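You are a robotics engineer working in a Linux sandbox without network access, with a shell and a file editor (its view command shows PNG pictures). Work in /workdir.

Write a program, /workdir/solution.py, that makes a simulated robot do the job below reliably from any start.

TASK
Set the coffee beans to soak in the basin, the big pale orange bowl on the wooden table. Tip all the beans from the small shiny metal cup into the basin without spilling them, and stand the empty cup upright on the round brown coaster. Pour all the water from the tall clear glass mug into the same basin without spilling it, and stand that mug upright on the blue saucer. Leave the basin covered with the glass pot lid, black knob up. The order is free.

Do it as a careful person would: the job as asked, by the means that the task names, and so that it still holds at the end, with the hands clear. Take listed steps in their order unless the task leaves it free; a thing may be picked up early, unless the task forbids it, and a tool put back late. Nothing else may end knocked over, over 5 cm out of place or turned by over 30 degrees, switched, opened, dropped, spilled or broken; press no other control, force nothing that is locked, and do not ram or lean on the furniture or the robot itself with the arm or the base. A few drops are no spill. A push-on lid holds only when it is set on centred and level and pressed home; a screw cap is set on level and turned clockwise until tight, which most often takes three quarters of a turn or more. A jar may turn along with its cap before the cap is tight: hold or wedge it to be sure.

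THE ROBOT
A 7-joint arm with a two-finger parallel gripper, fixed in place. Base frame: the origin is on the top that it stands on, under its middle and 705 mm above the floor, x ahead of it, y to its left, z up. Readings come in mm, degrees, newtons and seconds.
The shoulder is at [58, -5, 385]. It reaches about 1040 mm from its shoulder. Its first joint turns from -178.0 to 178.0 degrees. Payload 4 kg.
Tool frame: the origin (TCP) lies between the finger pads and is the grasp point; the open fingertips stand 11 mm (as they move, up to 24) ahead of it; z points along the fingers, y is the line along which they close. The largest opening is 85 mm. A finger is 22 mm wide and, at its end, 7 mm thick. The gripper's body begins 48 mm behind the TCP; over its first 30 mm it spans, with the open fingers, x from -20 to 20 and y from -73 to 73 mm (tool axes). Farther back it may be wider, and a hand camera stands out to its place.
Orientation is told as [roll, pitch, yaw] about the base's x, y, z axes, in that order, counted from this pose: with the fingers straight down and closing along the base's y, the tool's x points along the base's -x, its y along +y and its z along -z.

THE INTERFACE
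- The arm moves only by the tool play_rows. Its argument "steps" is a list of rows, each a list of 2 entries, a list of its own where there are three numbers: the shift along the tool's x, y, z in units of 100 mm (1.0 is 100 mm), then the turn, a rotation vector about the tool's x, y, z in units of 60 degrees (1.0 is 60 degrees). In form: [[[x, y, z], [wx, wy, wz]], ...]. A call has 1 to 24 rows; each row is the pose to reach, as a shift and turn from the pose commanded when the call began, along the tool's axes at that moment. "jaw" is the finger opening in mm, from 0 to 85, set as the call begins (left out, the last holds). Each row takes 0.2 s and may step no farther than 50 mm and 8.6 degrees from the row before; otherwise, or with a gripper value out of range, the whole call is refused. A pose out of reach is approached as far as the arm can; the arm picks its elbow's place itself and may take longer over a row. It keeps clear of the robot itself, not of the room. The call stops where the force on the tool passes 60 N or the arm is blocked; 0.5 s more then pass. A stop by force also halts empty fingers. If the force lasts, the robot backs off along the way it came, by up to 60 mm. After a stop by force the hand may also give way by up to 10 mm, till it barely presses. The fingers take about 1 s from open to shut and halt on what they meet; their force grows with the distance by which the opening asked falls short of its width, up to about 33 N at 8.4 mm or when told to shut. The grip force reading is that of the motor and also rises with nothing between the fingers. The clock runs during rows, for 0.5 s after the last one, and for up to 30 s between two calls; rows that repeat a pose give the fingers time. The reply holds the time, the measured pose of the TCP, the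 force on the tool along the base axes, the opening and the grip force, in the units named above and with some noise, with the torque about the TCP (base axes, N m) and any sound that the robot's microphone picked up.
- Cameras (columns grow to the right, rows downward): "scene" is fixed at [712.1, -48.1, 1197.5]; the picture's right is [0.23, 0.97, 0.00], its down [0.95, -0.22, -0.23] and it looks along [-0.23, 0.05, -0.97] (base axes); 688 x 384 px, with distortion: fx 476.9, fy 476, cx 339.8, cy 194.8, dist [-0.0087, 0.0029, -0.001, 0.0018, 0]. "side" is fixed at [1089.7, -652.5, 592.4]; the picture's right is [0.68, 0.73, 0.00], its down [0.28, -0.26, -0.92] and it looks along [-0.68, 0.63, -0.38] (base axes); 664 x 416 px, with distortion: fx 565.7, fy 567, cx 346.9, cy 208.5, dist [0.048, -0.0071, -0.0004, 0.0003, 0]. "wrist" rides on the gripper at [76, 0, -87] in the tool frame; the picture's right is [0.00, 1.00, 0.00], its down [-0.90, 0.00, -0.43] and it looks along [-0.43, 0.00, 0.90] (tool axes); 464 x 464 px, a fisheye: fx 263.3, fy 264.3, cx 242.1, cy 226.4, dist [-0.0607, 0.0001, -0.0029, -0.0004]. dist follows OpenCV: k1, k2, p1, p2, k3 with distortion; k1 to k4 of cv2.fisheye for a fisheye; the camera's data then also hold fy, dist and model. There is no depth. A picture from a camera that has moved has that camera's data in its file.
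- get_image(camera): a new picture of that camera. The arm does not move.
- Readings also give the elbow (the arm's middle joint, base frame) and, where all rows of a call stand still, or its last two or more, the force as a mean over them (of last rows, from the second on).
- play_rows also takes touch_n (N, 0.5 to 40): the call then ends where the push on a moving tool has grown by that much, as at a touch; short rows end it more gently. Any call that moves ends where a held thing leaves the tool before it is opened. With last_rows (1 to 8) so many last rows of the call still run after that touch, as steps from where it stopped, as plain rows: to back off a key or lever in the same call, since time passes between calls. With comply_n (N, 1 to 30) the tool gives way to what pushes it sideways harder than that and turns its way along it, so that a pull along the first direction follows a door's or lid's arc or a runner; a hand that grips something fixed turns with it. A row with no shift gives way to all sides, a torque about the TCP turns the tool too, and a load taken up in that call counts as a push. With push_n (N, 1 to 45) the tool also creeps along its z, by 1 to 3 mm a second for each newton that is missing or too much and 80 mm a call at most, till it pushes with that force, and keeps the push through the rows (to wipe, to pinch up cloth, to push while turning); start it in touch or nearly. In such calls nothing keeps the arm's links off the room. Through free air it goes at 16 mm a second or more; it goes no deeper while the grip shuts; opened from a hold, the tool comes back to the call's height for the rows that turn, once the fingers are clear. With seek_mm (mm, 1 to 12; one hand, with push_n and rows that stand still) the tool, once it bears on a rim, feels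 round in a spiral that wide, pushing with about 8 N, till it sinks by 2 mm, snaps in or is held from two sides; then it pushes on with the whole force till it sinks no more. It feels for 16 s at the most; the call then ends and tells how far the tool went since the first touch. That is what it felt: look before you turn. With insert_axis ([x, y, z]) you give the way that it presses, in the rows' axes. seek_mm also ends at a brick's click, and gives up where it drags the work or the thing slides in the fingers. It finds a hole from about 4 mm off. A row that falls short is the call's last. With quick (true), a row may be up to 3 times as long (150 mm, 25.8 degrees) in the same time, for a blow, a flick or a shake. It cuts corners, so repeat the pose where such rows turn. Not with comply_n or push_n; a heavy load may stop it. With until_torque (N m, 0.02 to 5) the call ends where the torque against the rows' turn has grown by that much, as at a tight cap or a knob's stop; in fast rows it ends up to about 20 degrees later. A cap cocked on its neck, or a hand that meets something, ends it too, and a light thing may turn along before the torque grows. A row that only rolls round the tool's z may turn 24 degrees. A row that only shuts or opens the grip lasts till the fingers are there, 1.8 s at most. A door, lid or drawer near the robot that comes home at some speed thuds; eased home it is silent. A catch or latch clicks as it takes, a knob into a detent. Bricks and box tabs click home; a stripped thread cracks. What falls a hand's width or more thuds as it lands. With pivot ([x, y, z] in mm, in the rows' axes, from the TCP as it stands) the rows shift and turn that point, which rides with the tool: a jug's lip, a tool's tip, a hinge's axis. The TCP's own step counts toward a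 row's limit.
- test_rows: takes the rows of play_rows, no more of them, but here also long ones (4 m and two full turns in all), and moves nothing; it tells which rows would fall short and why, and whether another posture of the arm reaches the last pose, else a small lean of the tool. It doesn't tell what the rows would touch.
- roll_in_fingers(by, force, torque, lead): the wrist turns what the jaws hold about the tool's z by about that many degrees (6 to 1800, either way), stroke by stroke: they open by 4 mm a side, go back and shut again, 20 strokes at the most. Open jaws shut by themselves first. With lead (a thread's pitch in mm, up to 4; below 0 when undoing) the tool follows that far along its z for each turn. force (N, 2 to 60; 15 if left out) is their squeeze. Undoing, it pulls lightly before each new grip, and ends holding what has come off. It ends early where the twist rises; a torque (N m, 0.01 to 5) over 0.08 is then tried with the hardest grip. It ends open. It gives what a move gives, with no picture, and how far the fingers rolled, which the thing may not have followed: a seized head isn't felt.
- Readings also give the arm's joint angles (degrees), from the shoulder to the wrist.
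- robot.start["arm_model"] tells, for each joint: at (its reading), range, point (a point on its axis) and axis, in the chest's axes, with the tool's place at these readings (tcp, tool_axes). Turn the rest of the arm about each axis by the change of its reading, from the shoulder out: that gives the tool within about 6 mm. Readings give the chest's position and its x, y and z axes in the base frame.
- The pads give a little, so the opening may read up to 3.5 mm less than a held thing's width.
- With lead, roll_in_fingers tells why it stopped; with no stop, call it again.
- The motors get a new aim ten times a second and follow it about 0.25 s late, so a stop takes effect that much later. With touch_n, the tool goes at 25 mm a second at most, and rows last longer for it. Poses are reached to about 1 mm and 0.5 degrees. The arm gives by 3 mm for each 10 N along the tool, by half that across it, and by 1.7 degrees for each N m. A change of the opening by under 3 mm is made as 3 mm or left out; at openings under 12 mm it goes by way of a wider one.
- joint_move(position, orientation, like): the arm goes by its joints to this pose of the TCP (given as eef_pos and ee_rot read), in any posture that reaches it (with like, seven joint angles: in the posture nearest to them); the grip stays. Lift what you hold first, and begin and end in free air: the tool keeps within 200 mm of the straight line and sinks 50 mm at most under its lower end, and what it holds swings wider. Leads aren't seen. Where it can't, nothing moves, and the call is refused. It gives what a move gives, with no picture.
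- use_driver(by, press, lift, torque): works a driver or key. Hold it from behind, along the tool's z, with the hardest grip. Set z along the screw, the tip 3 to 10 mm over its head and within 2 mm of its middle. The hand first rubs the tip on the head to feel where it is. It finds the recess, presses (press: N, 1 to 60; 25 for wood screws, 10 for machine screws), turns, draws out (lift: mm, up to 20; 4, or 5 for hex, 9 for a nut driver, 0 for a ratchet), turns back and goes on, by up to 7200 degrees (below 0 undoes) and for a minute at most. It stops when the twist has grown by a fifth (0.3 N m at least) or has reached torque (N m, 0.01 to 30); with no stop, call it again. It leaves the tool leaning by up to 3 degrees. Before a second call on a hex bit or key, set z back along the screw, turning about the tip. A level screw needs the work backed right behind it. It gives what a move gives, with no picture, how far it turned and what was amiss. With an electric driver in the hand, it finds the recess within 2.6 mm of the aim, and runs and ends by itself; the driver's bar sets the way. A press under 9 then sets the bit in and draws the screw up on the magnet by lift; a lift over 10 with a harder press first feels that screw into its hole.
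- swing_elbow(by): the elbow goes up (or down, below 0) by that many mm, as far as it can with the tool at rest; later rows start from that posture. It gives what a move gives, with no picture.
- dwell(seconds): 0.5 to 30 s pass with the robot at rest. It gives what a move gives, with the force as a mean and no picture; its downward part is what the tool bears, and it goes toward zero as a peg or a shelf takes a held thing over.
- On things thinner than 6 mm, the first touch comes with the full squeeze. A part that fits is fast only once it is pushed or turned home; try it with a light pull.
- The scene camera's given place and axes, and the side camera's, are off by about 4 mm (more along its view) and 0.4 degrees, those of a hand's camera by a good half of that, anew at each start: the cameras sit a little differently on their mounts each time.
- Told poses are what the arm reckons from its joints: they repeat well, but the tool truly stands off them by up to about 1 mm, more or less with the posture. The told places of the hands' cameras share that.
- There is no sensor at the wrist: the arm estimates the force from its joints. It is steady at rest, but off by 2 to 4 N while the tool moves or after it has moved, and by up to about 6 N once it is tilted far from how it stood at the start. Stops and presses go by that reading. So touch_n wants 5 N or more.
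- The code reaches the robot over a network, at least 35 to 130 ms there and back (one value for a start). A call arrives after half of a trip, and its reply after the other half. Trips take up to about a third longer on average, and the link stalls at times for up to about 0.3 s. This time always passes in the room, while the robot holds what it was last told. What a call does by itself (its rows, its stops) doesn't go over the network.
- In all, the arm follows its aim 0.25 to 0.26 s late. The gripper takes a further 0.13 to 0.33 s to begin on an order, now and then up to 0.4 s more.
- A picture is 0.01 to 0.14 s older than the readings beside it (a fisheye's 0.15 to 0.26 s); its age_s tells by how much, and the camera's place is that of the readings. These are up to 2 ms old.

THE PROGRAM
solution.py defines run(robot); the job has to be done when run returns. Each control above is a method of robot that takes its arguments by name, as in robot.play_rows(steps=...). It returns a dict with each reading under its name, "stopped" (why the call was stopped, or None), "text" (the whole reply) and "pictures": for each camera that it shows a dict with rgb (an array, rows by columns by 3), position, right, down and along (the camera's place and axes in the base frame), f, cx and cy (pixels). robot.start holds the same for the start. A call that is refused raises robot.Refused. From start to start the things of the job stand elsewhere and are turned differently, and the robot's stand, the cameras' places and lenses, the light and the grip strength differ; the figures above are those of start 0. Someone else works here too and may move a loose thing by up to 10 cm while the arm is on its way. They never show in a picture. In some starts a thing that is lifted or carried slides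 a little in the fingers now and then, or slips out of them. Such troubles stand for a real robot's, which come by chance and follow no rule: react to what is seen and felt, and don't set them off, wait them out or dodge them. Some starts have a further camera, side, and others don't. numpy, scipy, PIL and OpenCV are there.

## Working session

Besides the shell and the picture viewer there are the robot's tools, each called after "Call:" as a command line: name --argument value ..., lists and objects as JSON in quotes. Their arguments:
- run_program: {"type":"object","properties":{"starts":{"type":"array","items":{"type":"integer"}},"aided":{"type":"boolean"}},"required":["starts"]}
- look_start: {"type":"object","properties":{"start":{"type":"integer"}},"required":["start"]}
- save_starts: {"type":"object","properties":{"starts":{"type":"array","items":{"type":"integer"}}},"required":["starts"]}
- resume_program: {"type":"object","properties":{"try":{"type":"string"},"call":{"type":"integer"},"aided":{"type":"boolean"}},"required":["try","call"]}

Start 0 reads:
t: 0.0
eef_pos: [457.9, -292.8, 391.3]
ee_rot: [0.0, 0.0, 0.0]
contact_force: [0.0, 0.0, 0.0]
moment: [0.0, 0.0, 0.0]
finger_gap: 85.3
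grip_force: 0.0
joint angles: [-21.6, 26.9, 24.4, 75.8, -10.9, 79.5, -134.4]
elbow: [236.9, -76.1, 759.0]
chest position: [0.0, 0.2, 384.9]
chest axes: [[1.0, 0.0, 0.0], [0.0, 1.0, 0.0], [0.0, 0.0, 1.0]]
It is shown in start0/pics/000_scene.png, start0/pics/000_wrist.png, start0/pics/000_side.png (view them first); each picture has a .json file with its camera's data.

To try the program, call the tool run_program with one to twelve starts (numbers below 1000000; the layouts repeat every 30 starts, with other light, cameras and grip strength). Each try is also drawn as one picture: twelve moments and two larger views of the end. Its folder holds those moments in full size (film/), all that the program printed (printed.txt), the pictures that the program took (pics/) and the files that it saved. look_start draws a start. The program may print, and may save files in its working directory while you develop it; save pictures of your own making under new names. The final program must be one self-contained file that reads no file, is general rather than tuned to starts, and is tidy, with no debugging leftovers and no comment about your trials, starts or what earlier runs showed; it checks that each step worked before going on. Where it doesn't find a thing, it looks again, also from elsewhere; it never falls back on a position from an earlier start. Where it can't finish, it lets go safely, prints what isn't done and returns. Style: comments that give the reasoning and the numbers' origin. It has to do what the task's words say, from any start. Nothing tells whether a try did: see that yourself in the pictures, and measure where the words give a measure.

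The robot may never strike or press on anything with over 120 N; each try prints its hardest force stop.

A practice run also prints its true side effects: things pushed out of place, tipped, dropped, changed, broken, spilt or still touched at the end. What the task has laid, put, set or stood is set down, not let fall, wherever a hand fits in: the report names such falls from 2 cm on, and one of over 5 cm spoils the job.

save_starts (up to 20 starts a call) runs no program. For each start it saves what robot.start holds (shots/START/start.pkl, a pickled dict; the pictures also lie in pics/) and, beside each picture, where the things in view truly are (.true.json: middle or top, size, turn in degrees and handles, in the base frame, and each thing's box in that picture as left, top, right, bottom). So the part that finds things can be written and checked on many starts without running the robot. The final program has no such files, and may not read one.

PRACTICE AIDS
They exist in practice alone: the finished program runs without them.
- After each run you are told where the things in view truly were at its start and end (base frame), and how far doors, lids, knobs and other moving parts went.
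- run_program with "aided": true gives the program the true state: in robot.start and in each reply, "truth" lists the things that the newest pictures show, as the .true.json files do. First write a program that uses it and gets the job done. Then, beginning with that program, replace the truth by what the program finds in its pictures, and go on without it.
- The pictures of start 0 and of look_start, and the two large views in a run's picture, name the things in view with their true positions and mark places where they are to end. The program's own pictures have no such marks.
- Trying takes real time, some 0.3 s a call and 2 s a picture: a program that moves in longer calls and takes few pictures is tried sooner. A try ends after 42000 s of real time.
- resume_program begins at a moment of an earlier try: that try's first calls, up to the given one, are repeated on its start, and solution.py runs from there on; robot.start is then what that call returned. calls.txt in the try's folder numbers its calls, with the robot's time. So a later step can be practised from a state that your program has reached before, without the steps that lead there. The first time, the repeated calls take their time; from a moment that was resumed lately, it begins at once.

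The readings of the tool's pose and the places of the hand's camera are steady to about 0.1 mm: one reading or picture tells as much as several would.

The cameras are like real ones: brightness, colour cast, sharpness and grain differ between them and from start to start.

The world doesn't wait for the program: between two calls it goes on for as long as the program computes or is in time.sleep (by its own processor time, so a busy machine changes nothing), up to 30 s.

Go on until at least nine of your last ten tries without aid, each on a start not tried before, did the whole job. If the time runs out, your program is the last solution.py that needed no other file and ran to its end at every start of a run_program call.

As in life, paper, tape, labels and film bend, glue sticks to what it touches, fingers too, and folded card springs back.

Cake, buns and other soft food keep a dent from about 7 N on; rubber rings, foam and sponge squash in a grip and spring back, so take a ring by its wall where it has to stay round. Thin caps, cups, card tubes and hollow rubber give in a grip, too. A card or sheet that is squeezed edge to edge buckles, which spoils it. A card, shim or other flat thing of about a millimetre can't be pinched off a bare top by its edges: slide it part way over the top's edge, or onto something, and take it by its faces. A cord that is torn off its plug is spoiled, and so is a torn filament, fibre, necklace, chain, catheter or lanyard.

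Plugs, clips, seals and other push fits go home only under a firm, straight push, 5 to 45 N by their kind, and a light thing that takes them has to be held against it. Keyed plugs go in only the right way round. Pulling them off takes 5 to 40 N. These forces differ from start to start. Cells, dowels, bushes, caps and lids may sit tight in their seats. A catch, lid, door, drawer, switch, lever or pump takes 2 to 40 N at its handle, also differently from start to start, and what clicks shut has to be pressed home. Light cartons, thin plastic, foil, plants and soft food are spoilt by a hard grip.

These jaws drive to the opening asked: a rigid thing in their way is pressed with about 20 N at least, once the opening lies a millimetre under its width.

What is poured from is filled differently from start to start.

```bash
cd /workdir; ls -laR . | head -50; cat start0/pics/*.json; nproc; python3 -V; free -g
```

```text
.:
total 16
drwxr-xr-x  4 agent agent 4096 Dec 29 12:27 .
drwxr-xr-x 22 root  root  4096 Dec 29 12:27 ..
drwxr-xr-x  2 agent agent 4096 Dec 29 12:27 pics
drwxr-xr-x  3 agent agent 4096 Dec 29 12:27 start0

./pics:
total 8
drwxr-xr-x 2 agent agent 4096 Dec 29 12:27 .
drwxr-xr-x 4 agent agent 4096 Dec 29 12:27 ..

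./start0:
total 12
drwxr-xr-x 3 agent agent 4096 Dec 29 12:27 .
drwxr-xr-x 4 agent agent 4096 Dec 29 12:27 ..
drwxr-xr-x 2 agent agent 4096 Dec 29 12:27 pics

./start0/pics:
total 1184
drwxr-xr-x 2 agent agent   4096 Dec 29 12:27 .
drwxr-xr-x 3 agent agent   4096 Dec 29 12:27 ..
-rw-r--r-- 1 agent agent    273 Jan  1  1970 000_scene.json
-rw-r--r-- 1 agent agent 434862 Jan  1  1970 000_scene.png
-rw-r--r-- 1 agent agent    271 Jan  1  1970 000_side.json
-rw-r--r-- 1 agent agent 422387 Jan  1  1970 000_side.png
-rw-r--r-- 1 agent agent    273 Jan  1  1970 000_wrist.json
-rw-r--r-- 1 agent agent 325310 Jan  1  1970 000_wrist.png
{"position": [712.1, -48.1, 1197.5], "right": [0.2286, 0.9735, 0.0], "down": [0.9464, -0.2222, -0.2345], "along": [-0.2283, 0.0536, -0.9721], "f": 476.9, "cx": 339.8, "cy": 194.8, "fy": 476.0, "dist": [-0.0087, 0.0029, -0.001, 0.0018, 0], "model": "radial", "age_s": 0.073}{"position": [1089.7, -652.5, 592.4], "right": [0.683, 0.7304, 0.0], "down": [0.2781, -0.26, -0.9247], "along": [-0.6754, 0.6316, -0.3807], "f": 565.7, "cx": 346.9, "cy": 208.5, "fy": 567.0, "dist": [0.048, -0.0071, -0.0004, 0.0003, 0], "model": "radial", "age_s": 0.077}{"position": [381.5, -292.6, 479.9], "right": [0.0006, 1.0, -0.0009], "down": [0.9029, -0.0001, 0.4299], "along": [0.4299, -0.0011, -0.9029], "f": 263.3, "cx": 242.1, "cy": 226.4, "fy": 264.3, "dist": [-0.0607, 0.0001, -0.0029, -0.0004], "model": "fisheye", "age_s": 0.225}2
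Python 3.13.15
               total        used        free      shared  buff/cache   available
Mem:               3           0           3           0           0           3
Swap:              0           0           0
```

View /workdir/start0/pics/000_scene.png

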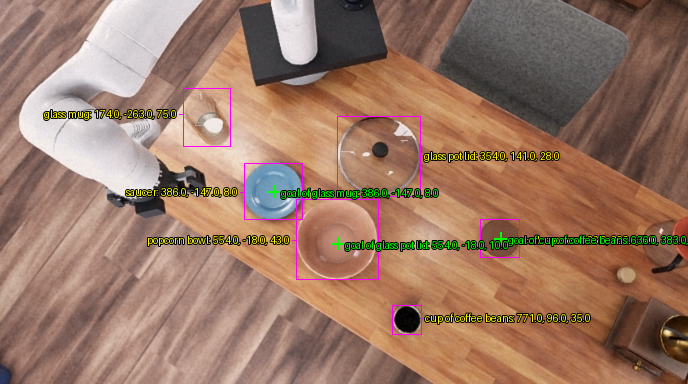

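View /workdir/start0/pics/000_wrist.png

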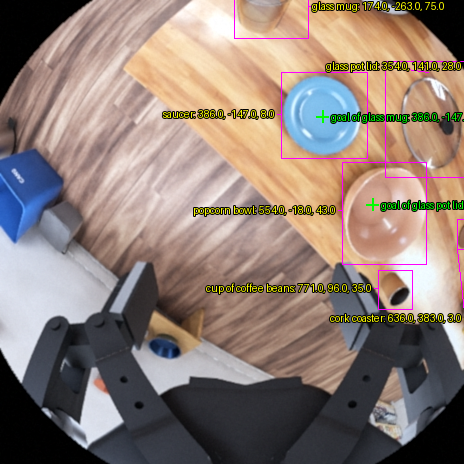

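View /workdir/start0/pics/000_side.png

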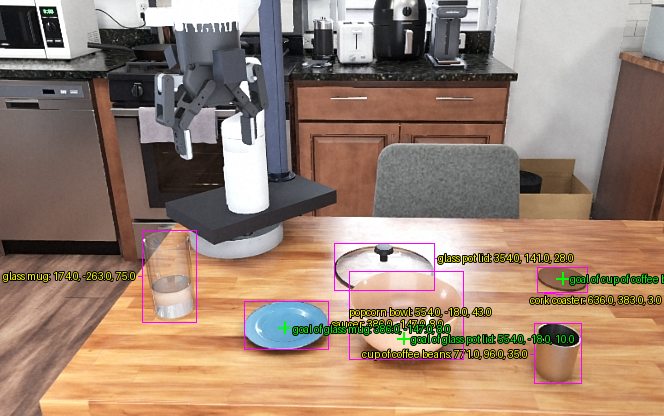

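Call:
save_starts --starts '[0,1,2,3,4,5,6,7,8,9,10,11,12,13,14,15,16,17,18,19]'

```text
shots/0: start.pkl, pics/000_scene.true.json, pics/000_wrist.true.json, pics/000_side.true.json
shots/1: start.pkl, pics/000_scene.true.json, pics/000_wrist.true.json, pics/000_side.true.json
shots/2: start.pkl, pics/000_scene.true.json, pics/000_wrist.true.json, pics/000_side.true.json
shots/3: start.pkl, pics/000_scene.true.json, pics/000_wrist.true.json, pics/000_side.true.json
shots/4: start.pkl, pics/000_scene.true.json, pics/000_wrist.true.json, pics/000_side.true.json
shots/5: start.pkl, pics/000_scene.true.json, pics/000_wrist.true.json, pics/000_side.true.json
shots/6: start.pkl, pics/000_scene.true.json, pics/000_wrist.true.json, pics/000_side.true.json
shots/7: start.pkl, pics/000_scene.true.json, pics/000_wrist.true.json, pics/000_side.true.json
shots/8: start.pkl, pics/000_scene.true.json, pics/000_wrist.true.json, pics/000_side.true.json
shots/9: start.pkl, pics/000_scene.true.json, pics/000_wrist.true.json, pics/000_side.true.json
shots/10: start.pkl, pics/000_scene.true.json, pics/000_wrist.true.json, pics/000_side.true.json
shots/11: start.pkl, pics/000_scene.true.json, pics/000_wrist.true.json, pics/000_side.true.json
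shots/12: start.pkl, pics/000_scene.true.json, pics/000_wrist.true.json, pics/000_side.true.json
shots/13: start.pkl, pics/000_scene.true.json, pics/000_wrist.true.json, pics/000_side.true.json
shots/14: start.pkl, pics/000_scene.true.json, pics/000_wrist.true.json, pics/000_side.true.json
shots/15: start.pkl, pics/000_scene.true.json, pics/000_wrist.true.json, pics/000_side.true.json
shots/16: start.pkl, pics/000_scene.true.json, pics/000_wrist.true.json, pics/000_side.true.json
shots/17: start.pkl, pics/000_scene.true.json, pics/000_wrist.true.json, pics/000_side.true.json
shots/18: start.pkl, pics/000_scene.true.json, pics/000_wrist.true.json, pics/000_side.true.json
shots/19: start.pkl, pics/000_scene.true.json, pics/000_wrist.true.json, pics/000_side.true.json
```

```bash
cd /workdir; ls -R shots/0; for f in shots/0/pics/*.true.json; do echo $f; cat $f; echo; done; python3 -c "
import pickle
s=pickle.load(open('shots/0/start.pkl','rb'))
for k,v in s.items():
    if k=='pictures':
        for c,p in v.items(): print(c,{a:(b.shape if a=='rgb' else b) for a,b in p.items()})
    else: print(k,v)
"; pip list 2>/dev/null
```

```text
shots/0:
pics
start.pkl

shots/0/pics:
000_scene.json
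000_scene.png
000_scene.true.json
000_side.json
000_side.png
000_side.true.json
000_wrist.json
000_wrist.png
000_wrist.true.json
shots/0/pics/000_scene.true.json
{"time_s": 0.0, "things": [{"name": "cup of coffee beans", "centre": [771.0, 96.0, 35.0], "size": [64.0, 62.0, 70.0], "yaw": 61.0, "tilt": 0, "foot_top_z": [0.0, 70.0], "box": [392, 305, 421, 334]}, {"name": "popcorn bowl", "centre": [554.0, -18.0, 43.0], "size": [190.0, 185.0, 86.0], "yaw": -60.0, "tilt": 0, "foot_top_z": [0.0, 86.0], "box": [296, 199, 378, 279]}, {"name": "cork coaster", "centre": [636.0, 383.0, 3.0], "size": [96.0, 96.0, 6.0], "yaw": -62.0, "tilt": 0, "foot_top_z": [0.0, 6.0], "box": [480, 219, 519, 257]}, {"name": "glass mug", "centre": [174.0, -263.0, 75.0], "size": [117.0, 78.0, 150.0], "yaw": 176.0, "tilt": 0, "foot_top_z": [0.0, 150.0], "handles": [[123.0, -259.0, 86.0]], "box": [183, 88, 230, 146]}, {"name": "saucer", "centre": [386.0, -147.0, 8.0], "size": [150.0, 150.0, 16.0], "yaw": 52.0, "tilt": 0, "foot_top_z": [0.0, 16.0], "box": [244, 163, 302, 219]}, {"name": "glass pot lid", "centre": [354.0, 141.0, 28.0], "size": [214.0, 214.0, 56.0], "yaw": -135.0, "tilt": 0, "foot_top_z": [0.0, 56.0], "handles": [[354.0, 141.0, 48.0]], "box": [337, 116, 420, 196]}]}
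shots/0/pics/000_side.true.json
{"time_s": 0.0, "things": [{"name": "cup of coffee beans", "centre": [771.0, 96.0, 35.0], "size": [64.0, 62.0, 70.0], "yaw": 61.0, "tilt": 0, "foot_top_z": [0.0, 70.0], "box": [534, 323, 581, 383]}, {"name": "popcorn bowl", "centre": [554.0, -18.0, 43.0], "size": [190.0, 185.0, 86.0], "yaw": -60.0, "tilt": 0, "foot_top_z": [0.0, 86.0], "box": [349, 271, 463, 359]}, {"name": "cork coaster", "centre": [636.0, 383.0, 3.0], "size": [96.0, 96.0, 6.0], "yaw": -62.0, "tilt": 0, "foot_top_z": [0.0, 6.0], "box": [537, 267, 587, 292]}, {"name": "glass mug", "centre": [174.0, -263.0, 75.0], "size": [117.0, 78.0, 150.0], "yaw": 176.0, "tilt": 0, "foot_top_z": [0.0, 150.0], "handles": [[123.0, -259.0, 86.0]], "box": [142, 230, 196, 322]}, {"name": "saucer", "centre": [386.0, -147.0, 8.0], "size": [150.0, 150.0, 16.0], "yaw": 52.0, "tilt": 0, "foot_top_z": [0.0, 16.0], "box": [244, 301, 328, 349]}, {"name": "glass pot lid", "centre": [354.0, 141.0, 28.0], "size": [214.0, 214.0, 56.0], "yaw": -135.0, "tilt": 0, "foot_top_z": [0.0, 56.0], "handles": [[354.0, 141.0, 48.0]], "box": [334, 243, 434, 290]}]}
shots/0/pics/000_wrist.true.json
{"time_s": 0.0, "things": [{"name": "cup of coffee beans", "centre": [771.0, 96.0, 35.0], "size": [64.0, 62.0, 70.0], "yaw": 61.0, "tilt": 0, "foot_top_z": [0.0, 70.0], "box": [378, 270, 412, 309]}, {"name": "popcorn bowl", "centre": [554.0, -18.0, 43.0], "size": [190.0, 185.0, 86.0], "yaw": -60.0, "tilt": 0, "foot_top_z": [0.0, 86.0], "box": [342, 162, 426, 264]}, {"name": "cork coaster", "centre": [636.0, 383.0, 3.0], "size": [96.0, 96.0, 6.0], "yaw": -62.0, "tilt": 0, "foot_top_z": [0.0, 6.0], "box": [457, 219, 476, 249]}, {"name": "glass mug", "centre": [174.0, -263.0, 75.0], "size": [117.0, 78.0, 150.0], "yaw": 176.0,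 "tilt": 0, "foot_top_z": [0.0, 150.0], "handles": [[123.0, -259.0, 86.0]], "box": [234, -38, 308, 38]}, {"name": "saucer", "centre": [386.0, -147.0, 8.0], "size": [150.0, 150.0, 16.0], "yaw": 52.0, "tilt": 0, "foot_top_z": [0.0, 16.0], "box": [281, 72, 367, 158]}, {"name": "glass pot lid", "centre": [354.0, 141.0, 28.0], "size": [214.0, 214.0, 56.0], "yaw": -135.0, "tilt": 0, "foot_top_z": [0.0, 56.0], "handles": [[354.0, 141.0, 48.0]], "box": [385, 61, 472, 177]}]}
stopped None
text t: 0.0
eef_pos: [457.9, -292.8, 391.3]
ee_rot: [0.0, 0.0, 0.0]
contact_force: [0.0, 0.0, 0.0]
moment: [0.0, 0.0, 0.0]
finger_gap: 85.3
grip_force: 0.0
joint angles: [-21.6, 26.9, 24.4, 75.8, -10.9, 79.5, -134.4]
elbow: [236.9, -76.1, 759.0]
chest position: [0.0, 0.2, 384.9]
chest axes: [[1.0, 0.0, 0.0], [0.0, 1.0, 0.0], [0.0, 0.0, 1.0]]
t 0.0
eef_pos [457.9, -292.8, 391.3]
ee_rot [0.0, 0.0, 0.0]
contact_force [0.0, 0.0, 0.0]
moment [0.0, 0.0, 0.0]
finger_gap 85.3
grip_force 0.0
joint angles [-21.6, 26.9, 24.4, 75.8, -10.9, 79.5, -134.4]
elbow [236.9, -76.1, 759.0]
chest position [0.0, 0.2, 384.9]
chest axes [[1.0, 0.0, 0.0], [0.0, 1.0, 0.0], [0.0, 0.0, 1.0]]
scene {'position': array([ 712.1,  -48.1, 1197.5]), 'right': array([0.2286, 0.9735, 0.    ]), 'down': array([ 0.9464, -0.2222, -0.2345]), 'along': array([-0.2283,  0.0536, -0.9721]), 'f': 476.9, 'cx': 339.8, 'cy': 194.8, 'fy': 476.0, 'dist': array([-0.0087,  0.0029, -0.001 ,  0.0018,  0.    ]), 'model': 'radial', 'age_s': 0.073, 'rgb': (384, 688, 3)}
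wrist {'position': array([ 381.5, -292.6,  479.9]), 'right': array([ 6.e-04,  1.e+00, -9.e-04]), 'down': array([ 9.029e-01, -1.000e-04,  4.299e-01]), 'along': array([ 0.4299, -0.0011, -0.9029]), 'f': 263.3, 'cx': 242.1, 'cy': 226.4, 'fy': 264.3, 'dist': array([-0.0607,  0.0001, -0.0029, -0.0004]), 'model': 'fisheye', 'age_s': 0.225, 'rgb': (464, 464, 3)}
side {'position': array([1089.7, -652.5,  592.4]), 'right': array([0.683 , 0.7304, 0.    ]), 'down': array([ 0.2781, -0.26  , -0.9247]), 'along': array([-0.6754,  0.6316, -0.3807]), 'f': 565.7, 'cx': 346.9, 'cy': 208.5, 'fy': 567.0, 'dist': array([ 0.048 , -0.0071, -0.0004,  0.0003,  0.    ]), 'model': 'radial', 'age_s': 0.077, 'rgb': (416, 664, 3)}
arm_model {'at': [-21.58, 26.89, 24.38, 75.81, -10.93, 79.53, -134.43], 'range': [[-175.0, 175.0], [-126.0, 126.0], [-175.0, 175.0], [2.0, 145.0], [-175.0, 175.0], [-117.0, 117.0], [-175.0, 175.0]], 'point': [[60.0, 0.0, -128.3], [58.0, -5.0, 0.0], [144.2, -45.9, 187.7], [237.0, -76.4, 374.1], [384.7, -218.3, 335.2], [457.8, -292.6, 316.1], [458.0, -292.6, 148.6]], 'axis': [[0.0, 0.0, 1.0], [0.3678, 0.9299, 0.0], [-0.4206, 0.1664, -0.8919], [0.6774, 0.7115, -0.1867], [-0.6882, 0.7026, 0.1808], [0.7144, 0.6998, -0.0003], [-0.0004, 0.0008, 1.0]], 'slides': [False, False, False, False, False, False, False], 'tcp': [458.0, -292.8, 6.6], 'tool_axes': [[-1.0, 0.0003, -0.0004], [0.0003, 1.0, -0.0008], [0.0004, -0.0008, -1.0]]}
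```

Call:
save_starts --starts '[20,21,22,23,24,25,26,27,28,29,30,31,32,33,34,35,36,37,38,39]'

```text
shots/20: start.pkl, pics/000_scene.true.json, pics/000_wrist.true.json, pics/000_side.true.json
shots/21: start.pkl, pics/000_scene.true.json, pics/000_wrist.true.json, pics/000_side.true.json
shots/22: start.pkl, pics/000_scene.true.json, pics/000_wrist.true.json, pics/000_side.true.json
shots/23: start.pkl, pics/000_scene.true.json, pics/000_wrist.true.json, pics/000_side.true.json
shots/24: start.pkl, pics/000_scene.true.json, pics/000_wrist.true.json, pics/000_side.true.json
shots/25: start.pkl, pics/000_scene.true.json, pics/000_wrist.true.json, pics/000_side.true.json
shots/26: start.pkl, pics/000_scene.true.json, pics/000_wrist.true.json, pics/000_side.true.json
shots/27: start.pkl, pics/000_scene.true.json, pics/000_wrist.true.json, pics/000_side.true.json
shots/28: start.pkl, pics/000_scene.true.json, pics/000_wrist.true.json, pics/000_side.true.json
shots/29: start.pkl, pics/000_scene.true.json, pics/000_wrist.true.json, pics/000_side.true.json
shots/30: start.pkl, pics/000_scene.true.json, pics/000_wrist.true.json, pics/000_side.true.json
shots/31: start.pkl, pics/000_scene.true.json, pics/000_wrist.true.json, pics/000_side.true.json
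shots/32: start.pkl, pics/000_scene.true.json, pics/000_wrist.true.json, pics/000_side.true.json
shots/33: start.pkl, pics/000_scene.true.json, pics/000_wrist.true.json, pics/000_side.true.json
shots/34: start.pkl, pics/000_scene.true.json, pics/000_wrist.true.json, pics/000_side.true.json
shots/35: start.pkl, pics/000_scene.true.json, pics/000_wrist.true.json, pics/000_side.true.json
shots/36: start.pkl, pics/000_scene.true.json, pics/000_wrist.true.json, pics/000_side.true.json
shots/37: start.pkl, pics/000_scene.true.json, pics/000_wrist.true.json, pics/000_side.true.json
shots/38: start.pkl, pics/000_scene.true.json, pics/000_wrist.true.json, pics/000_side.true.json
shots/39: start.pkl, pics/000_scene.true.json, pics/000_wrist.true.json, pics/000_side.true.json
```

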